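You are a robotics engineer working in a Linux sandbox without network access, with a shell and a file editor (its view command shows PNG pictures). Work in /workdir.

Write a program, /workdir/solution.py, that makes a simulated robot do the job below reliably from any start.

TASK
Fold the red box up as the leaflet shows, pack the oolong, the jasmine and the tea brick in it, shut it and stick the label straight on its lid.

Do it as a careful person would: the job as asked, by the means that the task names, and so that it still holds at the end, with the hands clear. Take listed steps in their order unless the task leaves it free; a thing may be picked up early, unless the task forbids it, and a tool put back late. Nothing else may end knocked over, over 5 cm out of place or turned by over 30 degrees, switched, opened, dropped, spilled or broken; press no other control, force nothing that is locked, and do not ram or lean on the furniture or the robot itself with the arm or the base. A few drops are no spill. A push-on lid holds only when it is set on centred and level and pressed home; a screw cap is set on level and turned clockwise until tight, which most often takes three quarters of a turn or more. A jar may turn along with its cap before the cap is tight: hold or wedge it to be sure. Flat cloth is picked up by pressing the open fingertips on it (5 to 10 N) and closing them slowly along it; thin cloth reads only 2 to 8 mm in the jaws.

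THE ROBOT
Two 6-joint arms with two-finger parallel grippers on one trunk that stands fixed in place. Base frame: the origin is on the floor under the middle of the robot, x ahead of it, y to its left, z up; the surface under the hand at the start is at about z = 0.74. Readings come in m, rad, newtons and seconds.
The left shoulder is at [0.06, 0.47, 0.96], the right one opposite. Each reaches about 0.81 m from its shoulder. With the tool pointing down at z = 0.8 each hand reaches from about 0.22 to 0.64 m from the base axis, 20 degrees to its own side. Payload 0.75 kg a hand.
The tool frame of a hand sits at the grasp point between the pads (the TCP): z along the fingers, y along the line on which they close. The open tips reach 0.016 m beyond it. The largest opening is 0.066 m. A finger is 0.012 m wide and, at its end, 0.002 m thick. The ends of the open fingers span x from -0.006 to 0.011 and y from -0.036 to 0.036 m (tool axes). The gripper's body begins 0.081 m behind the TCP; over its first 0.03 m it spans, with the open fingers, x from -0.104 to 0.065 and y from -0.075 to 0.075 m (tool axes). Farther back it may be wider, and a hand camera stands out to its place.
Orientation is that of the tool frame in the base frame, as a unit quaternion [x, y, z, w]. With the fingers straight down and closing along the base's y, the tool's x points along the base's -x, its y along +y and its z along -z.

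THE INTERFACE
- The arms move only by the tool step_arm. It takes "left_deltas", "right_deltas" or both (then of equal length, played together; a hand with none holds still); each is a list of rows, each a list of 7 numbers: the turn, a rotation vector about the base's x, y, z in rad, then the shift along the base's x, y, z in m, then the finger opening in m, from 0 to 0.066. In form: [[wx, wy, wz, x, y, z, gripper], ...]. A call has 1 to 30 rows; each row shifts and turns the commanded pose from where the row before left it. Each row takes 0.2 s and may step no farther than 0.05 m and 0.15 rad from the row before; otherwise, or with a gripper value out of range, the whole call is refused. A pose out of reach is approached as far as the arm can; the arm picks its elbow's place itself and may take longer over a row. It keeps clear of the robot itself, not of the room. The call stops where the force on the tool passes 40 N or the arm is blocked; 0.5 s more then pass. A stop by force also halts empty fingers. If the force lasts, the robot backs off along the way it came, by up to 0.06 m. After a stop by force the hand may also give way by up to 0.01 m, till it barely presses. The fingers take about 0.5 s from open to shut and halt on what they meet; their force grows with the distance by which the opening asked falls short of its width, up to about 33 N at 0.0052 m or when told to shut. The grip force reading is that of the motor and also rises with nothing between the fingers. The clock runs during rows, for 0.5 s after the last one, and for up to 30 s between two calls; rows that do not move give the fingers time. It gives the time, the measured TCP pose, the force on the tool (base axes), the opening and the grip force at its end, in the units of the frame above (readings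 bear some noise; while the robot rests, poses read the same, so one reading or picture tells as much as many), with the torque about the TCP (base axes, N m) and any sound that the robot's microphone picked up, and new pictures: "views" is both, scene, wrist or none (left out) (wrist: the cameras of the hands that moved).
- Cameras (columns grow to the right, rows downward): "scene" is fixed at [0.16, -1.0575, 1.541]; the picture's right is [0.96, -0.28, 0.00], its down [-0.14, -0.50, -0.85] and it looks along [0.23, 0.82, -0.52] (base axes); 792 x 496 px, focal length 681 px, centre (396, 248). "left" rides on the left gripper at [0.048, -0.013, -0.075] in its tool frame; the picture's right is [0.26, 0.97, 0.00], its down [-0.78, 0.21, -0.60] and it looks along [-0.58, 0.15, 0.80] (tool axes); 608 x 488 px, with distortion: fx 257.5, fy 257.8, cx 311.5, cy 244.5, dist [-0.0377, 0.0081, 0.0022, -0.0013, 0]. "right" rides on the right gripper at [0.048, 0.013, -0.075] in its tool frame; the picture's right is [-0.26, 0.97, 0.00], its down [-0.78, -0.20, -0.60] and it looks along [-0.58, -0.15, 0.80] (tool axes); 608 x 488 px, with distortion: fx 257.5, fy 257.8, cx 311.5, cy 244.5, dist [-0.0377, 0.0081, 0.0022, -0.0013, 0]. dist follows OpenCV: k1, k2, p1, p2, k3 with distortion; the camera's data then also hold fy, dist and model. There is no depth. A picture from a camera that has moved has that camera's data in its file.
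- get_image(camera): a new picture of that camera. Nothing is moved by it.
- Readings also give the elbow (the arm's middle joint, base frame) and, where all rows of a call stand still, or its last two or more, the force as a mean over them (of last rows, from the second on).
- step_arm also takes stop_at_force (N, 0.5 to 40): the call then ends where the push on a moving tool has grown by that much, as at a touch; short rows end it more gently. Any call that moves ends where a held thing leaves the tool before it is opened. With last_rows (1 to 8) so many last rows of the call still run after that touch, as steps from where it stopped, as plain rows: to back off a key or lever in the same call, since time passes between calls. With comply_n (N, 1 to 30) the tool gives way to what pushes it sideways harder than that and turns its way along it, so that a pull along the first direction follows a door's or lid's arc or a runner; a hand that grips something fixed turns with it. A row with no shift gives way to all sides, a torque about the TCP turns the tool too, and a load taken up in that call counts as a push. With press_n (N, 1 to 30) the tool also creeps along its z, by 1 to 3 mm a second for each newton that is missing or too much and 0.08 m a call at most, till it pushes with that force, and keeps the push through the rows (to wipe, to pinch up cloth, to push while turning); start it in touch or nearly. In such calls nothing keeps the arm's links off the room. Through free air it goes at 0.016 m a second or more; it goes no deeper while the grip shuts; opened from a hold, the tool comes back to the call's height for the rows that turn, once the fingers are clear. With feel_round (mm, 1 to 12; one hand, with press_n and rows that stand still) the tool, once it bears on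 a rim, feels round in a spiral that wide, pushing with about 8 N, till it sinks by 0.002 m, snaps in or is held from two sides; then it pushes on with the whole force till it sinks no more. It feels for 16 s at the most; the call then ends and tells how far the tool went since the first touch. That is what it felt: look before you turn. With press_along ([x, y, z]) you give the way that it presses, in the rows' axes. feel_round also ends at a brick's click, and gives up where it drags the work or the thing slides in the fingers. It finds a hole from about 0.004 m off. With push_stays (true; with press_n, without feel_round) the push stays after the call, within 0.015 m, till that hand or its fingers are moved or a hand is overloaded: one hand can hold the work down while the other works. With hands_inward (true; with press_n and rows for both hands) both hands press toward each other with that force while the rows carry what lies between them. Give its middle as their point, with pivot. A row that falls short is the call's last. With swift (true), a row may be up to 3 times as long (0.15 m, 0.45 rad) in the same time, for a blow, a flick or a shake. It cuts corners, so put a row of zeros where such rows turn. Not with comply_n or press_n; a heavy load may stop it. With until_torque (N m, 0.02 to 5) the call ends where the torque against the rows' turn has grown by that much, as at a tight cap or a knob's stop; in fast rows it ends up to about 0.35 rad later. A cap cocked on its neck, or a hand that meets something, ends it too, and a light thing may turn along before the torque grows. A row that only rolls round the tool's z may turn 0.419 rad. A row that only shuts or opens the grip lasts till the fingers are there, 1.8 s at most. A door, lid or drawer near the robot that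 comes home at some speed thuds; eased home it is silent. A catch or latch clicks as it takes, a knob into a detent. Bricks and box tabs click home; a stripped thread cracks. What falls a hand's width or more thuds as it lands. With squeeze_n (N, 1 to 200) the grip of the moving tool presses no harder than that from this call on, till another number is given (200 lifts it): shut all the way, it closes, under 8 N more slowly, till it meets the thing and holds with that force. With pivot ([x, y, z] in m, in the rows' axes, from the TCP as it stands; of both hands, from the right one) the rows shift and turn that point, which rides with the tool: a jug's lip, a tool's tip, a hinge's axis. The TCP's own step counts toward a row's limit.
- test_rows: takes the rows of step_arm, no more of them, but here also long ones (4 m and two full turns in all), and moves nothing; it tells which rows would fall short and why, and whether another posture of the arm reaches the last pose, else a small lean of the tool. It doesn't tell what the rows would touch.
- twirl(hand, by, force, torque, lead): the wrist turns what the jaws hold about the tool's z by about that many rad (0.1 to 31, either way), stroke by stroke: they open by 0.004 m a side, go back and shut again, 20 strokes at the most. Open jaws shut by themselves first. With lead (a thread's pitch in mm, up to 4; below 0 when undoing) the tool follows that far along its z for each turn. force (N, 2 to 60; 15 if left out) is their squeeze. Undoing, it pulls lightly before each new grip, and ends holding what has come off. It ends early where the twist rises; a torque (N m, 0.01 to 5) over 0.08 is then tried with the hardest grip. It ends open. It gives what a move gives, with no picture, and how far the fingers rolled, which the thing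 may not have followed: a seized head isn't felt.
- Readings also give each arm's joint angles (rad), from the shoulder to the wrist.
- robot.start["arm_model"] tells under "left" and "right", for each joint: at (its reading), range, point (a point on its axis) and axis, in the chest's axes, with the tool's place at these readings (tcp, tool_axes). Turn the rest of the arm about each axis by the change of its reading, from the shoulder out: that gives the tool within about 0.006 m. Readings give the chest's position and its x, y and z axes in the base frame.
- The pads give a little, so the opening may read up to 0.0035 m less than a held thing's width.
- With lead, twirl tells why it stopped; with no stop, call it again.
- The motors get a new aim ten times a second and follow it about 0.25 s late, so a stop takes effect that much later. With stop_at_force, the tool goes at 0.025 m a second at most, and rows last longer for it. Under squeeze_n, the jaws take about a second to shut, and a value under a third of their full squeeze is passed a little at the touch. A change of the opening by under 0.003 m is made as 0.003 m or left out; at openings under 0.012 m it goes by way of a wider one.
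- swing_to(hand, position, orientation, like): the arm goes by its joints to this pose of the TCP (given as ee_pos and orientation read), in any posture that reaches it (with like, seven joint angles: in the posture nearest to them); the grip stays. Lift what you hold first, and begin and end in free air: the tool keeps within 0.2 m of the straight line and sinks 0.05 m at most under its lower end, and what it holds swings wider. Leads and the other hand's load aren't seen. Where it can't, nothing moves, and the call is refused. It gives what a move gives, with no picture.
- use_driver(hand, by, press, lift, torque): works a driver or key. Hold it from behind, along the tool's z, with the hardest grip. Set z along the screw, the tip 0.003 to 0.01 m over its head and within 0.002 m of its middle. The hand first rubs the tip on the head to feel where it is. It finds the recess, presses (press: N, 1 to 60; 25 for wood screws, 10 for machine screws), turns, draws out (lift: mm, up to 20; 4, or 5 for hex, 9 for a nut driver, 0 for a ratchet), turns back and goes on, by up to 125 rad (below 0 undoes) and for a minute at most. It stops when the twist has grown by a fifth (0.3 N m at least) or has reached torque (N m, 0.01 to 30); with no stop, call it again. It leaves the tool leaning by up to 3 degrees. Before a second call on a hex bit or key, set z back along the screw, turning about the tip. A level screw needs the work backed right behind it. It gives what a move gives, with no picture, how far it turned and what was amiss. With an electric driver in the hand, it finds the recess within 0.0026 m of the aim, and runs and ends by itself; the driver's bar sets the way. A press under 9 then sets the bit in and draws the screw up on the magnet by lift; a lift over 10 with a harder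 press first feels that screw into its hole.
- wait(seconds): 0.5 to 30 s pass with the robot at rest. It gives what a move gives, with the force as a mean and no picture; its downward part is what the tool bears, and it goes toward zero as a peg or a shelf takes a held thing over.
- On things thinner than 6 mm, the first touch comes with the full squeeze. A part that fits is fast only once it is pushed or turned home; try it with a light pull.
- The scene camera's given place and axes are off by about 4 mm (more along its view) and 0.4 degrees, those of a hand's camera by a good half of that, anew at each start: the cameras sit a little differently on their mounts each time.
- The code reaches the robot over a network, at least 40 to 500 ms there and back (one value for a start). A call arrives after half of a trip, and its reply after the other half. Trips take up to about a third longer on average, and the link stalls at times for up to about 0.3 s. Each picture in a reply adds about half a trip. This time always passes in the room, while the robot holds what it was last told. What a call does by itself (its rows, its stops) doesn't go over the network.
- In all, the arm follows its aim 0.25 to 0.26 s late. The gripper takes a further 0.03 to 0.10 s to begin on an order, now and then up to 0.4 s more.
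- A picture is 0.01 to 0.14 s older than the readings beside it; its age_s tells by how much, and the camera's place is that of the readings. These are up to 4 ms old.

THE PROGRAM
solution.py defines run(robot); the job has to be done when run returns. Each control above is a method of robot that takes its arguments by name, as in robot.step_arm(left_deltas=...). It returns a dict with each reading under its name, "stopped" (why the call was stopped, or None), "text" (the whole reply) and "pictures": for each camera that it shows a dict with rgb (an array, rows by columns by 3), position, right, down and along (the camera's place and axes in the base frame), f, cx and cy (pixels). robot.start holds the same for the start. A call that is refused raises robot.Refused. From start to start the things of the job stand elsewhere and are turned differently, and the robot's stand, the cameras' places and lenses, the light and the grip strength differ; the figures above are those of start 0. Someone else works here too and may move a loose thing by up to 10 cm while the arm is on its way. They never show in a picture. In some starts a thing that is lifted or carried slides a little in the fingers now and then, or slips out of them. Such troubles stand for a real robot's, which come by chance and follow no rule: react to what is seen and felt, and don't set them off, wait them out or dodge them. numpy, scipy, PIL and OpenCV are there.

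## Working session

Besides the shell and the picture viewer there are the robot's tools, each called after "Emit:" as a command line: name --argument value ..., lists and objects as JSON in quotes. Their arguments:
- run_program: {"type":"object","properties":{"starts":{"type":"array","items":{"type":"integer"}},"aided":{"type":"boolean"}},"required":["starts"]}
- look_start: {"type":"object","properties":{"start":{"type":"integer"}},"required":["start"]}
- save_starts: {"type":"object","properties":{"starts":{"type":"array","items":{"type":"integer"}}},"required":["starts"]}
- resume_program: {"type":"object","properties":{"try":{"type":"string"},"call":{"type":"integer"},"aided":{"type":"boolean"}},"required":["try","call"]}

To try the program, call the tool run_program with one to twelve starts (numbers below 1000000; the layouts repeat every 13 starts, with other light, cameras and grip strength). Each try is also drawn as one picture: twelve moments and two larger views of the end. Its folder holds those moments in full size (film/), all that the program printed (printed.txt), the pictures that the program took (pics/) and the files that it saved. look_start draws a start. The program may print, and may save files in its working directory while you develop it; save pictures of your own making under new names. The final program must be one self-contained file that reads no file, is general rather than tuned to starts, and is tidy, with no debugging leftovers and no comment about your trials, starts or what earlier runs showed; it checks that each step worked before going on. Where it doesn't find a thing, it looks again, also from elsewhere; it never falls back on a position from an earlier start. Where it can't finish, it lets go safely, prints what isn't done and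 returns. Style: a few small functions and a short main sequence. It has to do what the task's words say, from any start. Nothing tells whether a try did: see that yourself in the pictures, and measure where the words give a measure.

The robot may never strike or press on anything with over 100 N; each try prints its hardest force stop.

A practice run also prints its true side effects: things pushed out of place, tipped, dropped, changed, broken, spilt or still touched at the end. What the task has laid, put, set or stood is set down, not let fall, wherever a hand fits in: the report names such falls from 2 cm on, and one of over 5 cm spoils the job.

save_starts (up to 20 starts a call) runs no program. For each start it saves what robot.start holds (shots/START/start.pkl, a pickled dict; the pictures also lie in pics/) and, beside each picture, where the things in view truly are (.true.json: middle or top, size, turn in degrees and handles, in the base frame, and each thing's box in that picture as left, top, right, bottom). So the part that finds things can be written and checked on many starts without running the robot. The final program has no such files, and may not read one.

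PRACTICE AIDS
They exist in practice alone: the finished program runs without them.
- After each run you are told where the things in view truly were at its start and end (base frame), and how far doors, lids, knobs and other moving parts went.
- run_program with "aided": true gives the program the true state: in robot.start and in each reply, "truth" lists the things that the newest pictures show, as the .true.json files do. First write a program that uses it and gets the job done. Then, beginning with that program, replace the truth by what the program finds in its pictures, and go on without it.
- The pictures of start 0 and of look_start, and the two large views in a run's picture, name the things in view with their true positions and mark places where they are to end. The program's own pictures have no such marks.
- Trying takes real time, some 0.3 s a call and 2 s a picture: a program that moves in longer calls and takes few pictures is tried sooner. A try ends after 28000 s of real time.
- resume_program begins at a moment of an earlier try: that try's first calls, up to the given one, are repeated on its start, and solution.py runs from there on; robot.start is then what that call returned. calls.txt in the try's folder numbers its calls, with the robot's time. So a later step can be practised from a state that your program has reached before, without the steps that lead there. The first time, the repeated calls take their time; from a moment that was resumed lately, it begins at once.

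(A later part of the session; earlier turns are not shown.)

```bash
cd /workdir && cat room.py geo.py scan.py shift.py
```

```text
# ---------------------------------------------------------------- keeping clear
def grid(lo,hi,step):
    return np.stack(np.meshgrid(*[np.linspace(a,b,int((b-a)/step)+2 if b>a else 1) for a,b in zip(lo,hi)],indexing='ij'),-1).reshape(-1,len(lo))
def _sheet(poly):
    P=np.array(poly,np.float32); inner=[p for p in grid(P.min(0),P.max(0),16) if cv2.pointPolygonTest(P,tuple(map(float,p)),True)>4]
    return np.vstack([_corners(poly,8.),np.reshape(inner,(-1,2))/1000])
SHEETS={n:_sheet(p[3]) for n,p in PANELS.items()}
CUBE=grid((-1,-1,-1),(1,1,1),3)
def hand_parts(side,width):
    """Middles and half sizes of the blocks that enclose a hand, in its tool axes; the fingers come last."""
    h=width*500
    B=[(-22,22,-75,75,-105,-81),(-28,28,-32,32,-215,-105),(-104,-22,-22,22,-135,-84),(22,65,-13*side-14,-13*side+14,-98,-70)]
    for x0,x1,t,z0,z1 in ((-20,20,34,-81,-55),(-16,17,26,-55,-30),(-12,15,17,-30,-9),(-7,12,10,-9,6),(-3,10,4,6,16)):
        B+=[(x0,x1,h,h+t,z0,z1),(x0,x1,-h-t,-h,z0,z1)]
    B=np.reshape(B,(-1,3,2))/1000
    return B.mean(2),np.ptp(B,axis=2)/2
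def hand_points(a,q,width):
    p,R=a.tool(q); mid,half=hand_parts(a.side,width)
    return p+np.vstack([m+grid(-h,h,.022) for m,h in zip(mid,half)])@R.T
def box_points(g,ang,skip=()):
    Rb,tb=g.box()
    P=[SHEETS[n]@R[:,:2].T+t for n,(R,t) in panel_poses(ang).items() if n not in skip and (R[2,2]<.999 or t[2]>.002)]
    return np.vstack([np.zeros((0,3)),*P])@Rb.T+tb
def gaps(a,q,width,points):
    """How far each block of the hand stays from the points, the table and the robot's own platform."""
    p,R=a.tool(q); mid,half=hand_parts(a.side,width)
    L=(points-p)@R; L=L[(np.abs(L+[.02,0,.1])<[.15,.14,.18]).all(1)]
    C=p+(mid[:,None]+half[:,None]*CUBE)@R.T
    d=np.minimum(C[...,2]-TABLE,np.maximum(C[...,0]-.174,C[...,2]-.856)).min(1)
    if len(L): d=np.minimum(d,np.linalg.norm(np.maximum(np.abs(L[:,None]-mid)-half,0),axis=2).min(0))
    return np.minimum(d,.06)
def obstacles(g,a):
    b=g.other(a)
    return np.vstack([box_points(g,g.ang),hand_points(b,b.q,b.width),*g.fixed.values()])
def flipped(q): return np.r_[q[:3],wrap(q[3]+np.pi),-q[4],wrap(q[5]+np.pi)]
def turns_over(qa,qb): return qa[4]*qb[4]<0 or (min(abs(qa[4]),abs(qb[4]))<.25 and abs(qa[3]-qb[3])>.5)
def waypoints(a,goal):
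    """Postures by way of which a hand may get from where it is to goal."""
    nodes=[a.aim,goal]
    for q in (a.aim,goal):
        p,R=a.tip(q); home=unit(homeward(a,p))
        nodes+=[a.solve(p+d,R,q) for d in (UP*.05,UP*.12,-R[:,2]*.07,(-.03,0,.04),UP*.08+home*.08,UP*.16+home*.12)]
    nodes+=[np.array([q0,-.1,1.5,0,q4,0]) for q0 in (.4,.8) for q4 in (1.2,.5,-.5)]
    nodes+=[np.r_[.6,-.1,1.4,q[3:]] for q in (a.aim,goal)]
    return [q for q in nodes if q is not None]
def shortest(cost,free):
    """The cheapest chain from node 0 to node 1 all of whose steps are free, or None."""
    known=set()
    while True:
        length,before=dijkstra(np.where(np.isfinite(cost),cost,0),indices=0,return_predecessors=True)
        if np.isinf(length[1]): return None
        chain=[1]
        while chain[0]: chain.insert(0,before[chain[0]])
        for step in zip(chain,chain[1:]):
            if step not in known and not free(*step): cost[step]=np.inf; break
            known.add(step)
        else: return chain
def route(g,a,goal,width):
    """The shortest chain of joint moves to goal, by way of raised poses, that keeps clear of everything."""
    points=obstacles(g,a); width=max(width,a.grip)
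    def gap(q):
        d=gaps(a,q,width,points).min(); p=a.tip(q)[0]
        return min(d,p[2]-TABLE-.03,np.linalg.norm(points-p,axis=1).min()-a.load) if a.load else d
    nodes=np.array(waypoints(a,goal)); room=[gap(q) for q in nodes]
    def free(i,j):
        qa,qb=nodes[i],nodes[j]; n=int(np.abs(qb-qa)@[30,30,20,10,12,6])+2
        want=margin+.018*turns_over(qa,qb)
        return all(gap(qa+(qb-qa)*k/n)>min(want,room[i]+growth*k,room[j]+growth*(n-k))-.004 for k in range(1,n))
    for margin,growth in ((.022,.002),(.014,.001),(.008,0)):
        cost=np.abs(nodes[:,None]-nodes)@[3,3,2,1,1,.5]+.3
        cost[:,[k>1 and d<margin for k,d in enumerate(room)]]=np.inf
        if chain:=shortest(cost,free): return nodes[chain[1:]]
    raise Failed(f'the {a.name} hand finds no free way')
def travel(g,a,pose,then=()):
    """Through free air to a pose, in a posture from which the hand can go on to the poses in then."""
    goal=a.posture([pose,*then]); width=a.grip if pose[2] is None else pose[2]; way=[]
    def run():
        if way: g.move({a:[(*a.tip(q),width,np.zeros(3),q) for q in way]},step=.045,turn=.14,joint=True)
        way.clear()
    for q in route(g,a,goal,width):
        if a.adrift or turns_over(way[-1] if way else a.aim,q): run(); a.swing(q)
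        else: way.append(q)
    if not way and abs(a.grip-width)>.002: way.append(goal)
    run()
    if np.linalg.norm(a.error())>.01: a.swing(goal)
def ease(qs):
    """Degrees that the joints keep from their limits, a straight elbow and a straight wrist."""
    d=np.degrees(qs)
    return min(d[:,2].min()-40,np.abs(d[:,4]).min()-10,(np.degrees(HI)-d)[:,[1,2,4]].min()*1.5,(d-np.degrees(LO))[:,4].min()*1.5,172-np.abs(d[:,[3,5]]).max())
def merit(a,poses,points,width):
    """The least margin, in mm or degrees, with which the hand can go through the poses."""
    options=a.postures(poses)
    if not options: return -50.
    qs=max(options,key=ease); d=np.array([gaps(a,q,width,points) for q in qs])*1000
    return min(ease(qs),d[:,:4].min()-4,d[:,4:-4].min()+8,d[:,-4:].min()+14)
def crease_pose(a,heel,out,cam,skew,angle,width,lift=0.,grip=None,push=0.):
    """One fingertip at heel, the other one width away on a panel that has risen by angle."""
    out,cam=np.array(out,float),np.array(cam,float); c,s=cs(angle); ck,sk=cs(skew)
    span=out*c+UP*s; normal=UP*c-out*s
    point=np.array([*heel,2.6+lift])+span*width/2+normal*4.7*abs(sk)
    return a.pose(point,normal*ck+cam*sk,cam,width/1000 if grip is None else grip,(0,0,-push))
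def astride(a,panel,ang,point,slant,cam,grip,away=0.,push=(0,0,0)):
    """The fingers on either face of a panel, the tips at point, the hand lying in its plane."""
    R,t=panel_poses(ang)[panel]; c,s=cs(slant); back=R@[c,s,0]
    return a.pose(R@[*point,0]+t*1000+UP*1.3+back*away,back,cam*(R@[-s,c,0]),grip,push)
def ear_pose(a,v,wall,ear,grip,away=0.,push=(0,0,0),slant=28,point=(112,78)):
    name,panel=('back','bearR') if v>0 else ('front','fearR')
    return astride(a,panel,{name:wall,panel:ear},(point[0],v*point[1]),v*slant,-v,grip,away,push)
def att(az,tilt,roll):
    """A hand's back and camera directions: it leans by tilt toward az; at roll 0 the camera is on its low side."""
    M=rz(np.radians(az))@ry(np.radians(tilt))@rz(np.radians(roll))
    return M[:,2],M[:,0]
def hold_pose(a,u,v,lean,lift=0.,push=0.):
    return a.pose((u,v,5+lift),*att(*lean),.004,(0,0,-push))
def ear_point(v,ear,clear=5.5,r=33,z=18):
    c,s=cs(ear)
    return (90+r*c+clear*s,v*(54-r*s+clear*c),z)
def mix(a,b,f): return np.add(a,np.subtract(b,a)*np.clip(f,0,1))
def ear_poses(a,v,angles,P):
    out=[]
    for t in angles:
        c,s=cs(t)
        out.append(a.pose(ear_point(v,t,z=P[0]),*att(*mix(P[1:4],P[4:7],t/146)),0.,(-s,-v*c,0)))
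    return out
def side_pose(a,u,z,tilt,width,tip=0):
    """Across the side wall, leaning outward by tilt; u and z place the outer fingertip if tip is 1."""
    c,s=cs(tilt); d=-tip*width/2
    return a.pose((u+c*d,-22,z-s*d),(s,-.1,c),(.1*s,1,.1*c),width/1000)
def side_grip(a,outer,top,inner,width=0,r=28):
    R,t=panel_poses({'outerR':outer,'topR':top,'innerR':inner})['innerR']; u,_,z=R[:,0]*(151+r)+t*1000
    return side_pose(a,u,z+1.3,90-outer-top-inner,width)
CATCH=((208,6,46),(193,6,42),(186,13,36),(176,21,28),(164,27,18),(155,29,12))
RAISE=((0,0,84),(30,3,55),(60,5,30),(88,5,13))
EAR_LEAN={1:(20,-5,37,124,-8,42,82),-1:(22,10,35,60,10,40,78)}
def lid_pose(a,wall,grip,away=0.,push=0.): return astride(a,'lid',{'back':wall},(68,138),28,-1,grip,away,(0,0,-push))
def rim_pose(a,wall,grip,away=0.,push=0.): return astride(a,'front',{'front':wall},(55,-88),-90,1,grip,away,(0,0,-push))
def poke_pose(a,u,z,push=0.):
    """A fingertip inside the box at u and z, reaching across to the far side wall."""
    c,s=cs(45)
    return a.pose((3*c-u,-18,z-3*s),(s,0,c),(0,1,0),.006,(-push,0,0))
def fork_pose(a,u,z,lean=66,push=(0,0,0),width=44,roll=36):
    """From outside: the lower fingertip at u and z on the side wall, the upper finger over its ridge."""
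    (c,s),(cr,sr)=cs(lean),cs(roll); low,v=np.array([c,0,-s]),np.array([0,1.,0])
    return a.pose(np.array([u,-20,z])-(cr*low-sr*v)*width/2,(s,0,c),cr*v+sr*low,width/1000,push)
FORK=((175,36),(150,36),(125,37),(105,38),(95,38))
POKE=((50,75),(50,40),(54,26),(60,19),(66,17))
def flap_poses(a,panel,point,angles,leans,ang={},clear=5.5):
    """Closed fingertips that push a flap round by its printed face; the hand's attitude goes through leans."""
    out=[]; leans=np.array(leans,float)
    for t in angles:
        R,o=panel_poses({'back':90,**ang,panel:t})[panel]
        lean=[np.interp(t,np.linspace(0,146,len(leans)),k) for k in leans.T]
        out.append(a.pose(R@[*point,-clear]+o*1000+UP*1.3,*att(*lean),0.,R[:,2]))
    return out
WING_LEAN=((10,68,90),(-40,68,130))
TUCK_LEAN=((-55,19,45),(-95,37,160))
def tuck_grip(a,tuck,grip,away=0.):
    R,o=panel_poses({'back':90,'tuck':tuck})['tuck']; back=att(-62,62,0)[0]; back=unit(back-R[:,2]*(back@R[:,2])*.6)
    return a.pose(R@[25,230,0]+o*1000+UP*1.3+back*away,back,np.cross(back,-R[:,2]),grip)
def corner_pose(a,lid,width=28,steep=33,slant=15,away=0.,push=0.):
    """Astride a wing's crease: one fingertip on the lid, the other one on the wing."""
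    R,o=panel_poses({'back':90,'lid':lid})['lid']; (c,s),(ck,sk)=cs(steep),cs(slant)
    back,across=R@[c*ck,sk,-s*ck],R@[s,0,c]
    return a.pose(R@[62,174,-1.3]+o*1000+UP*1.3+across*width/2+back*away,back,np.cross(across,back),width/1000,(0,0,-push))
def edge_pose(a,lid,tuck,steep,away=0.,push=0.,inset=26):
    """Astride the tuck flap's crease: one fingertip on the lid, the other one where it bends the flap to tuck."""
    R,o=panel_poses({'back':90,'lid':lid})['lid']; (c,s),(ct,st),(ck,sk)=cs(steep),cs(tuck),cs(np.interp(lid,(25,60),(24,10)))
    width=min((1.3+inset*st-1.3*ct)/max(-cs(tuck+steep)[0],.1),62); back,across=R@[sk,c*ck,-s*ck],R@[0,s,c]
    return a.pose(R@[-12,202-inset,-1.3]+o*1000+UP*1.3+across*width/2+back*away,back,(1,0,0),width/1000,(0,0,-push))
def held_pose(xy,z,toward,grip,lean=20):
    """The grasp of a thing that stands at xy; the hand leans toward that bearing, its camera on top."""
    c,s=cs(lean); out=np.array([np.cos(toward),np.sin(toward),0]); back=UP*c+out*s
    return np.array([*xy[:2],TABLE+z])-out*s*.006,frame(-back,UP*s-out*c),grip
SLOTS={'oolong':(42,-15),'jasmine':(3,20),'tea brick':(-45,3)}
def stop_pose(a,gap=0.): return a.pose((12,56.5+gap,38),*att(*STOP),0.)
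STOP=(26,49,91)
def label_pose(place,z,pitch,grip,away=0.,depth=.008):
    """Fingers over and under the near edge of a label that lies at place (x, y, turn)."""
    M=rz(place[2]); c,s=cs(pitch); ahead=M@[0,c,-s]
    return np.array([*place[:2],TABLE+z])+M@[0,depth-.023,0]-ahead*away,frame(ahead,M@[-1,0,0]),grip
def press_pose(a,u,v,z,push=0.,grip=0.): return a.pose((u,v,z),*att(*PRESS),grip,(0,0,-push))
PRESS=(18,30,170)
def shifted(pose,by): return (pose[0]+by,*pose[1:3])
def backed(pose,d): return shifted(pose,-pose[1][:,2]*d)
def raised(pose,d): return shifted(pose,UP*d)
def opened(pose,grip): return (*pose[:2],grip)
def homeward(a,xy): return np.array([.06-xy[0],.47*a.side-xy[1],0])
def finger_pose(a,xy,z,grip=OPEN,push=(0,0,0)):
    """Fingertips over xy; the farther off it is, the more the hand leans toward its shoulder."""
    home=homeward(a,xy); lean=np.interp(np.linalg.norm(home),(.5,.6,.68,.72,.745),(12,22,36,46,54)); c,s=cs(lean)
    return np.array([*xy[:2],TABLE+z]),frame(-UP*c-unit(home)*s,mix((-1,0,0),unit(home),(lean-25)/20)),grip,np.array(push,float)
def gaze_pose(a,x,y,z,ahead,inward,roll): return np.array([x,y*a.side,z]),frame([ahead,-a.side*inward,-1],[-np.cos(roll),a.side*np.sin(roll),0]),OPEN
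def low_pose(a,v,wall,grip,away=0.): return ear_pose(a,v,wall,46-wall/12,grip,away,slant=15 if v>0 else 6,point=(113,80))
OVER=((56,22),(75,13),(90,5),(105,-5),(120,-14),(135,-21),(149,-27))
def high_pose(a,v,wall,grip,away=0.,push=0.): return ear_pose(a,v,wall,np.interp(wall,*zip(*OVER)),grip,away,(0,0,-push),34 if v>0 else 27,(116,84))
# ---------------------------------------------------------------- looking round
LOOKOUTS=((.42,.14,.98,.35,.1,0),(.44,.36,.98,.35,0,0),(.27,.42,.98,-.1,0,0))
FURTHER=((.3,.2,1.,0,.2,1.),(.5,.25,1.02,.5,0,1.),(.35,.52,1.,.2,0,-.8))
CLOSE_LOOKS=((-.1,.14,.92,0,.1,.3),(-.04,.13,.87,.2,.5,1.5),(-.15,.13,.87,.6,.1,.5),(0,.15,.87,-.3,.4,1.3),(-.06,.2,.87,.1,.9,2.2))
TOP=plan_grid((.5,0),(.32,.6),.004)
def block(place,lo,hi): return grid(lo,hi,.015)@rz(place[2]).T+[place[0],place[1],TABLE]
def note(g,name,place):
    """Remember where a thing stands, also as something to keep clear of."""
    g.things[name]=place; l,w,h=SIZE[name]
    g.fixed[name]=block(place,(-l/2,-w/2,h if name=='label' else h/2),(l/2,w/2,h))
    if name=='label': g.fixed['feeder']=block(place,(-.06,0,.03),(.06,.12,.08))
def tour(g,stations):
    views=[]
    for station in stations:
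        g.move({a:gaze_pose(a,*station) for a in g.arms},step=.045,joint=True)
        views+=[g.look(a) for a in g.arms]
    return views+[g.look()]
def refresh(g,views):
    for v in views: v.p,v.R=g.camera(v,g.x)
    return views
def find_blank(g):
    """Find the flat box, and tune the arms' and cameras' places by its outline. Returns the views taken."""
    views=[g.look(a) for a in g.arms]
    for v in views: g.fit_fingers(v)
    for stations in (LOOKOUTS,FURTHER):
        views+=tour(g,stations); score,box=spot_blank(refresh(g,views))
        if score>.4: break
    else: raise Failed('no flat red box is in sight')
    g.x[36:]=box; g.P[36:,36:]=np.diag([.012,.012,.06])**2
    for v in views[::-1]: g.track(v)
    x,y=np.clip(centred(g.x[36:])[:2],(.37,-.04),(.45,.06))
    for dx,dy,*rest in CLOSE_LOOKS:
        g.move({a:gaze_pose(a,x+dx,a.side*y+dy,*rest) for a in g.arms},step=.04,joint=True)
        pair=[g.look(a) for a in g.arms]; views+=pair
        if g.match(pair,g.x[36:],{})<.6: fit(g,pair)
        else:
            for v in pair: g.track(v)
    return refresh(g,views)
def apart(g,name,plan):
    """Where in a plan the thing may be: clear of the others."""
    allowed=np.ones(plan.shape[:2],bool)
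    for other,points in g.fixed.items():
        if other!=name and (other,name)!=('feeder','label'):
            allowed&=KDTree(points[:,:2]).query(plan,distance_upper_bound=.02)[0]>.012+.006*(other=='leaflet')
    return allowed
def find_thing(g,views,name):
    score,place=spot(views,name,TOP,apart(g,name,TOP))
    if score<(.55 if name=='label' else .33): return False
    place=spot_closely(views,name,place)[1]
    if name=='label':
        wood=mosaic(views,'wood',place[:2]+turned(grid((-.03,-.09),(.03,.09),.06),place[2]).reshape(3,-1,2))[0]
        place[2]+=np.pi*(wood[:,0].mean()<wood[:,-1].mean())
    note(g,name,place)
    return True
def survey(g):
    views=find_blank(g); g.edge,g.free,foot=map_table(views)
    if len(foot): g.fixed['leaflet']=np.vstack([np.c_[foot[::3]+(back,0),np.full(len(foot[::3]),TABLE+z)] for back,z in [(z*.3,z) for z in np.arange(0,.3,.02)]+[(b,0) for b in np.arange(.1,.3,.02)]])
    for stations in ((),FURTHER):
        if stations: views+=tour(g,stations)
        missing=[name for name in ('label','oolong','tea brick','jasmine') if name not in g.things and not find_thing(g,views,name)]
        if not missing: break
    else: raise Failed('not found: '+', '.join(missing))
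    g.goal=work_place(g); rest(g,*g.arms)
def rest(g,*arms):
    for a in arms:
        R=rz(g.goal[2]); back,camera=(R@(d*(-a.side,1,1)) for d in att(-20,4,5))
        travel(g,a,(np.r_[g.goal[:2],TABLE]+R@(-a.side*.185,-.045,.185),frame(-back,camera),OPEN))
def fit(g,views,**free):
    """Fit the box and the given folds to the views, searching farther afield if it is not where it was."""
    score,box,ang=g.search(views,g.x[36:],free,.016)
    if score<.5:
        around=sorted(g.x[36:]+grid((-.11,-.11,-.4),(.11,.11,.4),.03)[::9],key=lambda b:-g.match(views,b,g.ang))
        found=max((g.search(views,b,free,.016) for b in around[:3]),key=lambda r:r[0])
        if found[0]>score+.1: score,box,ang=found
    if score<.3: raise Failed('the box is not to be seen')
    g.x[36:]=box; g.ang.update(ang); g.loosen(.004,.03)
    for v in views: g.track(v,{n:4 for n in free})
    return score
def locate(g,*arms,**free): return fit(g,[g.look(a) for a in arms or g.arms],**free)
def stand_back(g,**free):
    """Take both hands away, find the box anew and measure the given folds."""
    rest(g,*g.arms); locate(g,**free)
    return [g.ang[name] for name in free]
def see(g,*arms,**free):
    """Refine the box's place and the given folds from close by; fails if the box has been moved."""
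    views=[g.look(a) for a in arms]; g.loosen(.005,.02)
    if g.match(views,g.x[36:],g.ang)<.55:
        was=g.x[36:38].copy(); fit(g,views,**free)
        if np.linalg.norm(g.x[36:38]-was)>.02: raise Failed('the box has moved')
    else:
        for v in views: g.track(v,free)
    return g.match(refresh(g,views),g.x[36:],g.ang)
# ---------------------------------------------------------------- sliding the box
PIVOT=np.array([0,.04])
OUTLINE=np.vstack(list(CORNERS.values()))-PIVOT
WORK_ZONE=np.vstack([grid((-.345,-.065),(.345,.065),.02),grid((-.28,-.135),(.28,.145),.02),grid((-.14,.14),(.14,.25),.02)])
SOLID=np.array([p for _,_,_,poly in PANELS.values() for p in grid((-200,-100),(200,250),6) if cv2.pointPolygonTest(np.float32(poly),tuple(p),True)>15])/1000-PIVOT
def centred(box): return np.r_[box[:2]+turned(PIVOT,box[2]),box[2]]
def footprint(state): return state[:2]+turned(OUTLINE,state[2])
def room_map(g):
    """How far each place on the table is from what must not be pushed."""
    points=np.vstack([p[:,:2] for name,p in g.fixed.items() if name not in SIZE])
    return np.minimum(KDTree(points).query(PLAN)[0],PLAN[...,0]-.16).astype(np.float32)
def clearance(room,states): return sample(room,(np.array([footprint(s) for s in states])-PLAN[0,0])[...,::-1]/CELL).min(1)
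def work_place(g,margin=.08):
    """Where both hands reach all of the box, with its front on the table and room for the lid and the hands."""
    room=room_map(g); feeder=g.fixed['feeder']
    def cost(box):
        x,y,_=box; beside=np.abs(feeder[np.abs(feeder[:,0]-x)<.08,1]-y).min(initial=1)
        return (abs(x-.368)+abs(y-.032-.5*(x-.368))+10*max(0,g.edge+margin-x)+2*max(0,.33-beside)
                +10*max(0,.015-clearance(room,[centred(box)])[0]))
    return min(grid((.345,.02,-1.645),(.42,.056,-1.645),.005),key=cost)
def between(a,b): return np.linspace(a,b,int(np.linalg.norm(b[:2]-a[:2])/.012+abs(b[2]-a[2])/.1)+2)
def slide_plan(g):
    """Places of the blank's middle, with its turn, by way of which it gets to the work place untouched."""
    room=room_map(g); start,goal=centred(g.x[36:]),centred(g.goal); short=wrap(goal[2]-start[2])
    want=min(.02,*clearance(room,[start,goal]))-.002; plans=[]
    for turn in (short,short-2*np.pi*np.sign(short))[:1+(abs(short)>1.5)]:
        end=np.r_[goal[:2],start[2]+turn]; plans.append([start,end])
        for via in grid((max(.38,g.edge+.09),-.04),(.47,.1),.02):
            plans+=[[start,*(np.r_[via,start[2]+f*turn] for f in shares),end] for shares in ((0,),(.25,),(.5,),(.75,),(1,),(0,1),(.2,.8))]
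    def cost(knots):
        legs=np.abs(np.diff(knots,axis=0)); states=np.vstack([between(*leg) for leg in zip(knots,knots[1:])])
        return legs[:,:2].sum()+.1*np.ceil(legs[:,2]+.01).sum()+30*max(0,want-clearance(room,states).min())
    return min(plans,key=cost)
def pull_poses(a,track,z,grip): return [finger_pose(a,track[0],z+.07,grip),*(finger_pose(a,xy,z+.003,grip) for xy in track)]
def pull(g,tracks,z,grip,push):
    """Press the fingertips on something of height z and take it along, each hand on its own track."""
    def pose(a,xy,lift,force=(0,0,0)): return finger_pose(a,xy,z+lift,grip,force)
    g.move({a:pose(a,track[0],.011) for a,track in tracks.items()},step=.015)
    g.move({a:pose(a,track[0],.003,-UP*push) for a,track in tracks.items()},free=False,hold=1)
    g.move({a:[pose(a,q,.003,push*np.r_[.35*unit(q-p+1e-9),-1]) for p,q in zip(track,track[1:])] for a,track in tracks.items()},free=False,hold=1)
    ends={a:a.tip()[0] for a in tracks}
    g.move({a:[pose(a,p,lift) for lift in (.005,.06)] for a,p in ends.items()},free=False,step=.012)
def slide_tracks(g,start,end):
    """For each hand the way of a place on the blank that is well away from its slits and edges."""
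    spots=turned(SOLID,(start[2]+end[2])/2); near=np.clip(.47-max(start[0],end[0]),-.035,0); tracks={}
    for a in g.arms:
        spot=SOLID[np.linalg.norm(spots-(near,.1*a.side),axis=1).argmin()]
        tracks[a]=[s[:2]+turned(spot,s[2]) for s in between(start,end)]
    return tracks
def slide_blank(g,start,end):
    """One stroke with a fingertip of each hand on either side of the blank's middle."""
    tracks=slide_tracks(g,start,end)
    for a,track in tracks.items():
        over,*way=pull_poses(a,track,.002,0); travel(g,a,over,way)
    locate(g)
    if np.linalg.norm(centred(g.x[36:])[:2]-start[:2])>.015: return
    pull(g,tracks,.002,0,8)
    g.x[36:]=*(end[:2]-turned(PIVOT,end[2])),wrap(end[2])
def misplaced(g,shift,turn):
    off=g.x[36:]-g.goal
    return np.linalg.norm(off[:2])>shift or abs(wrap(off[2]))>np.radians(turn)
def make_way(g):
    """Put aside the tea that stands where the box slides or the hands work; returns the way for the box."""
    for _ in range(4):
        knots=slide_plan(g)
        swept=np.vstack([footprint(s) for leg in zip(knots,knots[1:]) for s in between(*leg)])
        if not clear_away(g,np.vstack([swept,g.goal[:2]+turned(WORK_ZONE,g.goal[2])])): return knots
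        stand_back(g)
    raise Failed('the tea cannot be got out of the way')
def place_blank(g):
    for stroke in range(14):
        start,end=make_way(g)[:2]
        if not misplaced(g,.008+.0007*stroke,3+.2*stroke): return
        attempt(g,lambda:slide_blank(g,start,start+(end-start)/np.ceil(abs(end[2]-start[2])+.01))); stand_back(g)
    raise Failed('the blank does not slide to where the hands can fold it')
```

```bash
cd /workdir && cat carry.py dev.py off.py sm.sh lg.sh
```

```text
# ---------------------------------------------------------------- carrying the tea
def hand_for(g,name): return g.left if g.things[name][1]>-.15 else g.right
def grip_height(name): return .008 if name=='tea brick' else .022
def nearest(points,others): return KDTree(np.asarray(others)[:,:2]).query(np.asarray(points)[:,:2])[0]
def in_box(g,xy): return bool((np.abs(g.local(np.r_[xy[:2],0])[:2])<(68,36)).all())
def look_again(g,name,views,reach):
    """Find a thing near where it was; returns how far off it is, or None if it is not to be seen."""
    old=g.things[name]; plan=plan_grid(old[:2],(reach+.05,)*2,.003)
    score,place=spot(views,name,plan,apart(g,name,plan)&(np.abs(plan-old[:2]).max(2)<reach))
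    if score<(.6 if name=='label' else .5 if name=='tea brick' else .27): return None
    place=spot_closely(views,name,place)[1]; place[2]=old[2]+wrap(2*(place[2]-old[2]))/2
    note(g,name,place)
    return np.linalg.norm(place[:2]-old[:2])
def seek(g,a,name):
    """Look for a thing from above its last place, then all over the table."""
    x=g.things[name]; xy=x[:2]+homeward(a,x)[:2]*max(0,1-.5/np.linalg.norm(homeward(a,x))); views=[]
    b=g.other(a)
    if np.linalg.norm(b.tip()[0][:2]-xy)<.3: travel(g,b,gaze_pose(b,*LOOKOUTS[1]))
    for d in (-.04,.04):
        travel(g,a,finger_pose(a,xy+(0,d),.22)); views.append(g.look(a))
    if look_again(g,name,views,.14) is not None: return
    for b in g.arms: travel(g,b,gaze_pose(b,*LOOKOUTS[0]))
    for stations in (LOOKOUTS,FURTHER):
        views+=tour(g,stations)
        if find_thing(g,views,name): g.things[name][2]=x[2]+wrap(2*(g.things[name][2]-x[2]))/2; return
    raise Failed(f'the {name} is not to be found')
def come_over(g,a,name,poses,slack):
    """Bring the hand to the first pose, over a thing; says whether that is still where it was."""
    was=g.things[name]
    def stayed(): return np.linalg.norm((g.things[name]-was)*(1,1,.06*(name=='tea brick')))<slack
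    travel(g,a,poses[0],poses[1:])
    if look_again(g,name,[g.look(a)],.05) is None:
        seek(g,a,name)
        if stayed(): travel(g,a,poses[0],poses[1:])
    return stayed()
def carry_poses(g,name,to,toward,bearing,lean,wide=False):
    """From over the thing to where it is set down; into the box by way of its side, if wide in a bow round its lid."""
    start=g.things[name]; z=grip_height(name); a=hand_for(g,name); inside=in_box(g,to)
    via=a.at(160,-35,0) if inside else to; track=[(start,toward),*[(a.at(280,-20,0),toward+wrap(bearing-toward)/3)]*wide,(via,bearing)]
    crowd=np.vstack([p for n,p in g.fixed.items() if n!=name])
    passed=np.vstack([np.linspace(p[:2],q[:2],20) for (p,_),(q,_) in zip(track,track[1:])])
    lift=.014 if nearest(passed,crowd).min()>.055 else .046
    way=[(start,.055,toward,OPEN),(start,0,toward,OPEN),*((xy,lift,b,0) for xy,b in track)]
    way+=[(via,.067,bearing,0),(to,.067,bearing,0),(to,CARD-.001,bearing,0)] if inside else [(to,-.001,bearing,0)]
    return [held_pose(xy,z+up,b,grip,lean) for xy,up,b,grip in way]
def choose_grasp(g,name,to,bearings,leans):
    """The best margin for carrying a thing, and the bearings and lean of the hand that give it."""
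    a=hand_for(g,name); points=np.vstack([box_points(g,g.ang),*(p for n,p in g.fixed.items() if n!=name)])
    towards=g.things[name][2]+np.radians(range(0,360,180 if name=='tea brick' else 20))
    def margin(poses,width): return min(merit(a,poses,points,width),25)
    grasps=[(margin(carry_poses(g,name,to,t,t,lean)[:2],OPEN),t,lean) for t in towards for lean in leans]
    grasps=sorted(grasps,key=lambda k:3*np.abs(wrap(k[1]-np.array(bearings))).min()-min(k[0],16))[:12]
    options=[(m,(t,b,lean,wide)) for m,t,lean in grasps for b in bearings for wide in {False,in_box(g,to)}]
    options=[(min(m,margin(carry_poses(g,name,to,*grasp),SIZE[name][1])),m,grasp) for m,grasp in options]
    return max(options,key=lambda o:o[0]+.2*o[1]-abs(wrap(o[2][1]-o[2][0]))-o[2][3])[::2]
def carry(g,name,to,grasp):
    """Take a thing up and set it down at to. Returns False if it has moved or slipped, having found it anew."""
    a=hand_for(g,name); poses=carry_poses(g,name,to,*grasp); turn=g.things[name][2]
    if not come_over(g,a,name,poses,.02): return False
    poses=carry_poses(g,name,to,grasp[0]+(g.things[name][2]-turn)*(name=='tea brick'),*grasp[1:])
    try:
        g.move({a:poses[:2]},step=.012); g.settle(a)
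        g.move({a:opened(poses[1],0)},free=False,hold=4,squeeze_n=25); a.load=.045
        for way,step in ((poses[2:3],.012),(poses[3:-1],.02),(poses[-1:],.01)):
            if not .017<a.width<.051: raise Failed(f'the {name} is not in the hand')
            if step<.011: g.settle(a,.002)
            g.move({a:way},free=False,step=step)
    except Failed:
        if a.load: g.things[name]=np.r_[a.tip()[0][:2],g.things[name][2]]
        back_off(g,a); seek(g,a,name)
        return False
    loose=opened(poses[-1],a.width+.008); a.load=0
    g.move({a:loose},free=False,hold=2,squeeze_n=200); g.move({a:raised(loose,.06)},step=.015)
    note(g,name,np.r_[to[:2],grasp[1]]); g.move({a:opened(raised(loose,.075),OPEN)})
    if look_again(g,name,[g.look(a)],.03) is None: seek(g,a,name)
    return True
def back_off(g,a):
    """Stop pushing, let go and rise straight up."""
    p,R=a.tip(); a.load=0
    g.move({a:(p,R,min(a.width+.02,OPEN))},free=False,hold=3,squeeze_n=200)
    for up in (UP*.07-R[:,2]*.03,UP*.07,-R[:,2]*.07):
        if a.solve(p+up,R) is not None: return g.move({a:(p+up,R)},free=False,step=.015)
def parking(g,name,zone):
    """The nearest bare place within easy reach, out of the zone and away from all else."""
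    a=hand_for(g,name); places=PLAN[::2,::2][cv2.erode(g.free.astype(np.uint8),np.ones((19,19)))[::2,::2]>0]
    reach=np.linalg.norm(places-(.06,.47*a.side),axis=1); crowd=np.vstack([p for n,p in g.fixed.items() if n!=name])
    margin=np.minimum.reduce([.14-np.abs(reach-.38),nearest(places,zone)-.022-np.hypot(*SIZE[name][:2])/2,nearest(places,crowd)-.06])
    if margin.max()<0: raise Failed(f'there is no room to put the {name} aside')
    return places[(np.linalg.norm(places-g.things[name][:2],axis=1)-20*np.minimum(margin,.02)).argmin()]
def fetch(g,name,zone):
    """Make a thing easier to grasp: move its neighbour away, or else draw it nearer under the fingertips."""
    a=hand_for(g,name); x=g.things[name]; home=unit(homeward(a,x))[:2]; along=turned((.02,0),x[2])*(name=='tea brick')
    track=[x[:2]+along*np.sign(along@home)+home*d for d in np.arange(0,.13,.012)]
    for other in SLOTS:
        if other!=name and not packed(g,other) and nearest(track,g.fixed[other]).min()<.06: return park(g,other,np.vstack([zone,track]),False)
    if come_over(g,a,name,pull_poses(a,track,SIZE[name][2],.012),.012):
        pull(g,{a:track},SIZE[name][2],.012,5); note(g,name,np.r_[x[:2]+track[-1]-track[0],x[2]]); seek(g,a,name)
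def park(g,name,zone,may_fetch=True):
    for _ in range(6):
        to=parking(g,name,zone); margin,grasp=choose_grasp(g,name,to,np.radians((30,60,90,120,210,240,270,300) if name=='tea brick' else range(0,360,45)),(0,20,35,45))
        if margin<2 and may_fetch: fetch(g,name,zone)
        elif carry(g,name,to,grasp): return
    raise Failed(f'the {name} cannot be put aside')
def clear_away(g,zone):
    """Put aside what stands in the zone; says whether anything did."""
    names=[name for name in SLOTS if nearest(g.fixed[name],zone).min()<.02]
    for name in sorted(names,key=lambda name:g.things[name][0]):
        if nearest(g.fixed[name],zone).min()<.02: park(g,name,zone)
    return bool(names)
def packed(g,name): return in_box(g,g.things[name])
def pack(g,name):
    zone=g.x[36:38]+turned(grid((-.29,-.1),(.29,.2),.02),g.x[38])
    for _ in range(8):
        if packed(g,name): return
        a=hand_for(g,name); bearing=g.x[38]-np.pi/2; rest(g,g.other(a))
        travel(g,a,held_pose(g.at(*SLOTS[name]),.1,bearing,OPEN)); fit(g,[g.look(a)])
        to=g.at(*SLOTS[name]); margin,grasp=choose_grasp(g,name,to,[g.x[38]-np.pi/2],(20,28))
        if margin<2: park(g,name,zone)
        else: carry(g,name,to,grasp)
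    raise Failed(f'the {name} does not go into the box')
def pack_tea(g):
    g.filled=True
    for name in SLOTS: pack(g,name)
    stand_back(g,lid=5)
# ================================================================ development hooks
import traceback,sys
NAMES={'front wall':'front','back wall':'back','lid':'lid','tuck flap':'tuck'}
for _w,_k in (('left','L'),('right','R')):
    NAMES.update({f'{_w} front ear':'fear'+_k,f'{_w} back ear':'bear'+_k,f'{_w} outer wall':'outer'+_k,f'{_w} wall top':'top'+_k,f'{_w} inner wall':'inner'+_k,f'{_w} lid wing':'wing'+_k})
def true_angles(T): return {NAMES[t['name'][8:]]:t['now'] for t in T or [] if 'now' in t}
def true_box(T):
    b=[t for t in T or [] if t['name']=='red box']
    return np.array([*b[0]['centre'][:2],np.radians(b[0]['yaw'])]) if b else None
def overlay(g,view):
    im=view.rgb[...,::-1].copy(); Rb,tb=g.box(); view.p,view.R=g.camera(view,g.x); Q=(model_points(g.ang)[0]@Rb.T+tb-view.p)@view.R
    for p,z in zip(view.pix(Q),Q[:,2]):
        if z>0.01 and np.abs(p).max()<5000: cv2.circle(im,tuple(np.round(p).astype(int).tolist()),0,(255,255,0),-1)
    return im
class Counter:
    def __init__(s,robot): s._r=robot; s.n=0; s.start=robot.start; s.Refused=robot.Refused; s.seen={}; s.last=None
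    def truth(s,age=3): return [t for n,t in s.seen.values() if n>s.n-age]
    def __getattr__(s,k):
        f=getattr(s._r,k)
        def call(**a):
            s.n+=1; r=f(**a); s.last=r
            if k=='get_image': s.seen.update({t['name']:(s.n,t) for t in r.get('truth') or []})
            if r.get('stopped'): log('STOPPED',r['stopped'][:110])
            for l in r['text'].split('\n'):
                if 'heard' in l: log('SOUND',l)
                if 'out of reach' in l: log('SHORT',l[:330],*[ints(np.degrees(r[n+'_joint angles'])) for n in ('left','right')])
            return r
        return call
G=[None]; LOUD=[0]
def log(*a):
    print(G[0].robot.n if G[0] else '',*a,file=open('log.txt','a'))
    if any(k in str(a[0]) for k in ('GAVE','DONE')): print(G[0].robot.n,' '.join(map(str,a))[:70])
def ints(x): return '('+' '.join(f'{v:.0f}' for v in x)+')'
def boxerr(g,T):
    t=true_box(T)
    if t is None: return ''
    e=g.x[36:]-t; tilt=[x['tilt'] for x in T if x['name']=='red box'][0]
    return 'box'+ints([*t[:2]*1000,np.degrees(t[2])])+' err'+ints([*e[:2]*1000,np.degrees(wrap(e[2]))])+(f' tilt{tilt}' if tilt>1 else '')
def hands(g): return ' '.join(f'{a.name[0]}{ints(g.local(a.tip()[0]))}e{ints(a.error()@g.box()[0]*1000)}w{a.width*1000:.1f}' for a in g.arms if a.tip()[0][2]<0.89)
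def mark(g,tag,*arms):
    for a in arms: cv2.imwrite(f'm{g.robot.n:04d}{a.name[0]}_{tag.replace(" ","")}.jpg',g.look(a).rgb[...,::-1])
    T=g.robot.truth(len(arms)); A=true_angles(T); lab=[t for t in T if t['name']=='label' and tag.startswith('label')]
    log(' *',tag,*[f'{k}={x:.0f}' for k,x in sorted(A.items()) if abs(x)>2 and abs(x-90)>2.5],boxerr(g,T),hands(g),*[ints([*g.local(np.array(t['centre'])),t['yaw'],t['tilt']]) for t in lab])
def hook(name,after=None,before=None,where=None):
    where=globals() if where is None else where; old=where[name]
    def new(*a,**k):
        if before: before(*a,**k)
        try: r=old(*a,**k)
        except Failed as e:
            if not getattr(e,'told',0): log('FAILED in',name,':',e,hands(G[0])); e.told=1
            raise
        if after: after(r,*a,**k)
        return r
    where[name]=new
def _fit(score,g,views,**free):
    T=g.robot.truth(len(views)); A=true_angles(T)
    log(f'  fit {score:.2f}',*[f'{k}={g.ang.get(k,0):.0f}/{A.get(k,np.nan):.0f}' for k in free],boxerr(g,T),*[f'!{k}={g.ang.get(k,0):.0f}/{x:.0f}' for k,x in A.items() if k not in free and abs(x-g.ang.get(k,0))>9])
    cv2.imwrite(f'o{g.robot.n:04d}.jpg',np.hstack([overlay(g,v) for v in views]))
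def _see(r,g,*arms,**free):
    T=g.robot.truth(len(arms)); A=true_angles(T); t=true_box(T)
    bad=t is not None and (np.abs((g.x[36:38]-t[:2])-getattr(g,'off',0)).max()>.004 or abs(wrap(g.x[38]-t[2]))>.04)
    if bad or r<.7 or any(abs(g.ang.get(k,0)-A[k])>7 for k in free if k in A): log(f'  see {r:.2f}',*[a.name[0] for a in arms],*[f'{k}={g.ang.get(k,0):.0f}/{A.get(k,np.nan):.0f}' for k in free],boxerr(g,T))
def _off(score,g,views,**free):
    t=true_box(g.robot.truth(len(views)))
    if t is not None: g.off=g.x[36:38]-t[:2]
def _again(r,g,name,views,reach):
    t=g.robot.seen.get(name); x=g.things[name]
    log('  look',name,r if r is None else round(r*1000),ints([*x[:2]*1000,np.degrees(x[2])]),t and ints([*(x[:2]-t[1]['centre'][:2])*1000,t[1]['centre'][2]*1000,t[1]['yaw'],t[1]['tilt']]))
hook('fit',_off); hook('fit',_fit); hook('see',_see); hook('look_again',_again)
hook('survey',lambda r,g:log('goal',ints([*g.goal[:2]*1000]),'edge',round(g.edge,3),*[n[0]+ints([*x[:2]*1000,np.degrees(x[2])]) for n,x in g.things.items()]))
hook('label_error',lambda r,g,v,z,p:log('  label error',None if r is None else r,round(z)))
hook('choose_grasp',lambda r,g,name,to,*k:log(' grasp',name,ints(to[:2]*1000),round(r[0]),ints([*np.degrees(r[1][:2]),r[1][2]])))
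hook('slide_blank',before=lambda g,a,b:log(' slide',*[ints([*s[:2]*1000,np.degrees(s[2])]) for s in (a,b)]))
for _n in 'lever_up lift_wall turn_wall fold_ear_pair centre_box raise_side fork_side latch_side push_flaps crease_lid tuck_in take_label fetch seek back_off'.split():
    hook(_n,before=lambda g,*a,_n=_n:log(' >',_n,*[getattr(x,'name',x) for x in a if isinstance(x,(Arm,int,str))]))
for _n in 'pinch travel fold_side carry see insist survey place_blank pack_tea stick_label crease_lid'.split(): hook(_n)
_move=Rig.move
def _loud(s,paths,*a,**k):
    try: _move(s,paths,*a,**k)
    except Failed as e:
        if not getattr(e,'told',0): log('FAILED in move from',sys._getframe(2).f_code.co_name,':',str(e)[:90],hands(s)); e.told=1
        raise
    if LOUD[0]>1: log(s.robot.last['text'][:400].replace('\n','|'))
    if LOUD[0]: log('    ',*[f"{a.name[0]} F{ints(a.force@s.box()[0])} g{s.robot.last[a.name+'_finger_force']}" for a in paths],hands(s))
Rig.move=_loud
def ckpt(g,name,step=0):
    d=dict(n=g.robot.n,step=step,rig={k:v for k,v in g.__dict__.items() if k not in('robot','reply','left','right','arms')},arms=[{k:v for k,v in a.__dict__.items() if k!='rig'} for a in g.arms])
    d['rig']['fixed']={k:v.astype(np.float16 if k=='leaflet' else np.float32) for k,v in g.fixed.items()}
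    import zlib; open(f'ck_{name}.pkl','wb').write(zlib.compress(pickle.dumps(d)))
def begin(robot):
    g=G[0]=Rig.__new__(Rig); robot=Counter(robot)
    if not RESUME: g.__init__(robot); return g,0
    import zlib,base64; d=pickle.loads(zlib.decompress(base64.b64decode(RESUME))); g.clicked=False; g.locked=[]; g.filled=d['step']>6; g.__dict__.update(d['rig']); g.robot=robot; g.reply=robot.start; robot.n=d['n']
    g.locked=['left','right']*(d['step']>5); g.fixed={k:v.astype(float) for k,v in g.fixed.items()}; g.left,g.right=g.arms=tuple(Arm.__new__(Arm) for _ in range(2))
    for a,s in zip(g.arms,d['arms']): a.__dict__.update(s); a.rig=g
    return g,d['step']
def steps(g,first,last=99):
    try:
        for k,(what,step) in enumerate(STEPS):
            if first<=k<last: log('STEP',k,what); ckpt(g,k,k); persist(g,globals()[step.__name__])
        ckpt(g,'end',last); log('DONE')
    except Exception as e:
        log('GAVE UP',repr(e)[:200],[f'{f.name}:{f.lineno}' for f in traceback.extract_tb(e.__traceback__) if f.name not in('new','steps','<lambda>')][-4:])
    for a in (*g.arms,None): cv2.imwrite(f'z{a.name[0] if a else "s"}.jpg',overlay(g,g.look(a)))
    T=g.robot.truth(3); log('END',*[f'{k}={x:.0f}' for k,x in sorted(true_angles(T).items())],boxerr(g,T))
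    t=true_box(T)
    if t is not None: log('END',*[x['name'][:5]+ints([*turned(x['centre'][:2]-t[:2],-t[2])*1000,x['centre'][2]*1000-740,(x['yaw']-np.degrees(t[2])+180)%360-180,x['tilt']]) for _,x in g.robot.seen.values() if x['name'] in SIZE])
LAST=99
def run(robot): steps(*begin(robot),LAST)
SNAP=[0]
def snap(g,tag):
    v=g.look(); cv2.imwrite(f's{g.robot.n:04d}_{tag}.jpg',v.rgb[60:400,180:620,::-1]); T=g.robot.truth(1); A=true_angles(T)
    log(' #',tag,*[f'{k}={x:.0f}' for k,x in sorted(A.items()) if abs(x)>2 and k[:3] in('out','top','inn','fro','bac','lid')],boxerr(g,T),hands(g))
_move2=Rig.move
def _snapping(s,*a,**k):
    _move2(s,*a,**k)
    if SNAP[0]: snap(s,sys._getframe(1).f_code.co_name)
Rig.move=_snapping
def trial(f):
    def run(robot):
        g,k=begin(robot)
        try: f(g,*g.arms)
        except Exception as e: log('GAVE UP',repr(e)[:150],[f'{f.name}:{f.lineno}' for f in traceback.extract_tb(e.__traceback__) if f.name not in('new','<lambda>','_loud','_snapping')][-3:])
        steps(g,99)
    return run
DUMP=[0]
def _dump(kind):
    def f(g,*arms,**free):
        if DUMP[0]: g._dump=dict(kind=kind,x=g.x.copy(),P=g.P.copy(),ang=dict(g.ang),free=free); g._views=[]
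    return f
_look=Rig.look
def _keep(s,arm=None,pic=None):
    if getattr(s,'_dump',None) is not None and pic is None:
        pic=s.robot.get_image(camera=arm.name if arm else 'scene')['pictures'][arm.name if arm else 'scene']
        s._views.append(dict(name=arm and arm.name,q=arm and arm.q.copy(),width=arm and arm.width,pic={**pic,'rgb':cv2.imencode('.jpg',np.asarray(pic['rgb']),[1,97])[1]}))
    return _look(s,arm,pic)
Rig.look=_keep
def _save(r,g,*a,**k):
    d=g.__dict__.pop('_dump',None)
    if d: T=g.robot.truth(len(g._views)); pickle.dump({**d,'views':g._views,'box':true_box(T),'true':true_angles(T),'other':[(b.q.copy(),b.width) for b in g.arms]},open(f'd{g.robot.n:04d}.pkl','wb'))
    g.__dict__.pop('_views',None)
hook('see',_save,_dump('see')); hook('locate',_save,_dump('locate'))
for _f in 'core vis room find geo scan shift carry job'.split(): exec(open(f'/workdir/{_f}.py').read())
_d=open('/workdir/dev.py').read(); exec(_d[:_d.index('class Counter')])
def ints(x): return '('+' '.join(f'{v:.0f}' for v in x)+')'
class Fake:
    start={s+k:v for s in('left','right') for k,v in(('_joint angles',[.9,.2,0,1.3,0,1.6,.9]),('_gripper_width',.066),('_wrist_force',[0,0,0]))}
def load(k):
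    d=pickle.load(open(f'/workdir/sv/{k}.pkl','rb')); g=Rig(Fake); V=[]
    for v in d['views']:
        a={'left':g.left,'right':g.right}.get(v['name'])
        if a: a.q,a.width=v['q'],v['width']
        V.append(g.look(a,v['pic']))
    return g,V,d['truth']
def ready(k):
    g,V,T=load(k); g.x,g.P=pickle.load(open(f'/workdir/sv/c{k}.pkl','rb')); refresh(g,V); return g,V,T
def topview(im): return np.ascontiguousarray(im[::-1,::-1])
def thaw(f):
    import zlib; d=pickle.loads(zlib.decompress(open(f,'rb').read())); g=Rig(Fake); g.__dict__.update(d['rig']); g.fixed={k:v.astype(float) for k,v in g.fixed.items()}
    for a,s in zip(g.arms,d['arms']): a.__dict__.update(s)
    return g
# sm.sh run : short summary of each start
for d in runs/$1_*; do echo "== ${d#runs/}"; grep -h 'FAILED\|GAVE\|SHORT\|thud\|crack' $d/log.txt | sed 's/stopped in row//; s/the force on the tool passed its limit//; s/(the reading[^ ]*//; s/FAILED in //; s/move from //; s/hand out of reach, approached as far as the arm can: row [0-9]* (row [0-9]*: the arm would//; s/the card is not between the fingers//' | grep -v 'left the tool' | awk '{k=$2 $3 $4} k!=p{print} {p=k}' | head -${3:-7} | cut -c1-${2:-150}
python3 - $d <<'P'
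import sys,re
L=open(sys.argv[1]+'/log.txt').read(); E=[l for l in L.split('\n') if ' END ' in l]
if ' DONE' in L and len(E)>1: print('  DONE',*re.findall(r'(?:lid|tuck|top.|wing.)=\d+',E[0]),E[1].split('END')[1])
P
done
# lg.sh run [from-pattern]
sed -n "/${2:-.}/,\$p" runs/$1*/log.txt | grep -v '> raise_side\|raised' | sed 's/ back=[0-9]*//; s/ front=[0-9]*//; s/ [bf]ear[LR]=[0-9]*//g; s/ lid=[-0-9]\b//; s/ tuck=[-0-9]\b//; s/\/nan//g' | cut -c1-${3:-170}
```

```bash
cd /workdir && for k in 39 43 46 47 40; do echo == $k; grep -h 'grasp\|STEP 6' runs/097_start$k/log.txt | sed -n '/STEP 6/,$p' | head -7; done; cat t_pack.py
```

```text
== 39
539 STEP 6 packing the tea
542  grasp oolong (350 -14) 13 (220 -181 20)
556  grasp jasmine (381 22) -1 (240 -180 28)
556  grasp jasmine (450 450) 25 (0 0 0)
572  grasp jasmine (381 22) -1 (240 -180 28)
572  grasp jasmine (450 450) 25 (0 0 0)
589  grasp jasmine (381 23) -1 (240 -180 28)
== 43
552 STEP 6 packing the tea
555  grasp oolong (353 -5) 13 (240 -184 20)
573  grasp jasmine (387 31) -1 (200 -183 28)
573  grasp jasmine (400 400) 25 (220 225 35)
590  grasp jasmine (387 31) -1 (240 -183 28)
590  grasp jasmine (400 400) 25 (360 0 0)
608  grasp jasmine (387 31) -1 (240 -183 28)
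== 46
532 STEP 6 packing the tea
535  grasp oolong (350 -5) 13 (240 -184 20)
554  grasp jasmine (385 30) -1 (260 -183 28)
554  grasp jasmine (320 460) 25 (0 0 20)
572  grasp jasmine (385 30) -1 (260 -183 28)
572  grasp jasmine (320 460) 25 (0 0 20)
590  grasp jasmine (385 30) -1 (260 -183 28)
== 47
644 STEP 6 packing the tea
647  grasp oolong (347 -6) 13 (240 -184 20)
662  grasp jasmine (385 30) 1 (240 -184 28)
662  grasp jasmine (320 460) 25 (0 0 20)
679  grasp jasmine (386 30) 1 (240 -184 28)
679  grasp jasmine (320 460) 25 (0 0 20)
700  grasp jasmine (386 30) 1 (240 -184 28)
== 40
634 STEP 6 packing the tea
637  grasp oolong (356 12) 7 (180 -184 20)
657  grasp jasmine (392 48) 6 (260 -184 28)
677  grasp tea brick (376 97) 8 (267 -183 20)
exec(open('/workdir/off.py').read())
import sys
rng=np.random.default_rng(int(sys.argv[1])); 
for trial in range(int(sys.argv[2])):
    g=thaw(rng.choice(['runs/090_start32/ck_6.pkl','runs/085_start31/ck_6.pkl'])); g.ang.update(front=90,back=90,lid=0)
    name=['tea brick','tea brick','jasmine'][trial%3]
    note(g,'oolong',g.at(*SLOTS['oolong'])); note(g,'jasmine',g.at(*SLOTS['jasmine'])); note(g,'tea brick',np.array([.55,.55,0]))
    while True:
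        x=np.array([rng.uniform(.3,.66),rng.uniform(.2,.55),rng.uniform(0,3.14)])
        if x[0]>g.edge+.04 and nearest([x],np.vstack([p for n,p in g.fixed.items() if n!=name]))[0]>.06: break
    note(g,name,x); out=[]; t0=time.time(); zone=g.x[36:38]+turned(grid((-.29,-.1),(.29,.2),.02),g.x[38])
    for k in range(4):
        m,gr=choose_grasp(g,name,g.at(*SLOTS[name]),[g.x[38]-np.pi/2],(20,28)); out.append(f'pack{m:.0f}{ints([np.degrees(gr[0])%360,gr[2],gr[3]])}')
        if m>=2: break
        to=parking(g,name,zone); m,gr=choose_grasp(g,name,to,np.radians((30,60,90,120,210,240,270,300) if name=='tea brick' else range(0,360,45)),(0,20,35,45)); out.append(f'park{m:.0f}{ints([*to*1000,np.degrees(gr[1])])}')
        if m<2:
            x=g.things[name]; note(g,name,np.r_[x[:2]+unit(homeward(g.left,x))[:2]*.11,x[2]])
        else: note(g,name,np.r_[to,gr[1]])
    print(name[:3],ints([*x[:2]*1000,np.degrees(x[2])]),*out,f'{time.time()-t0:.1f}s')
```

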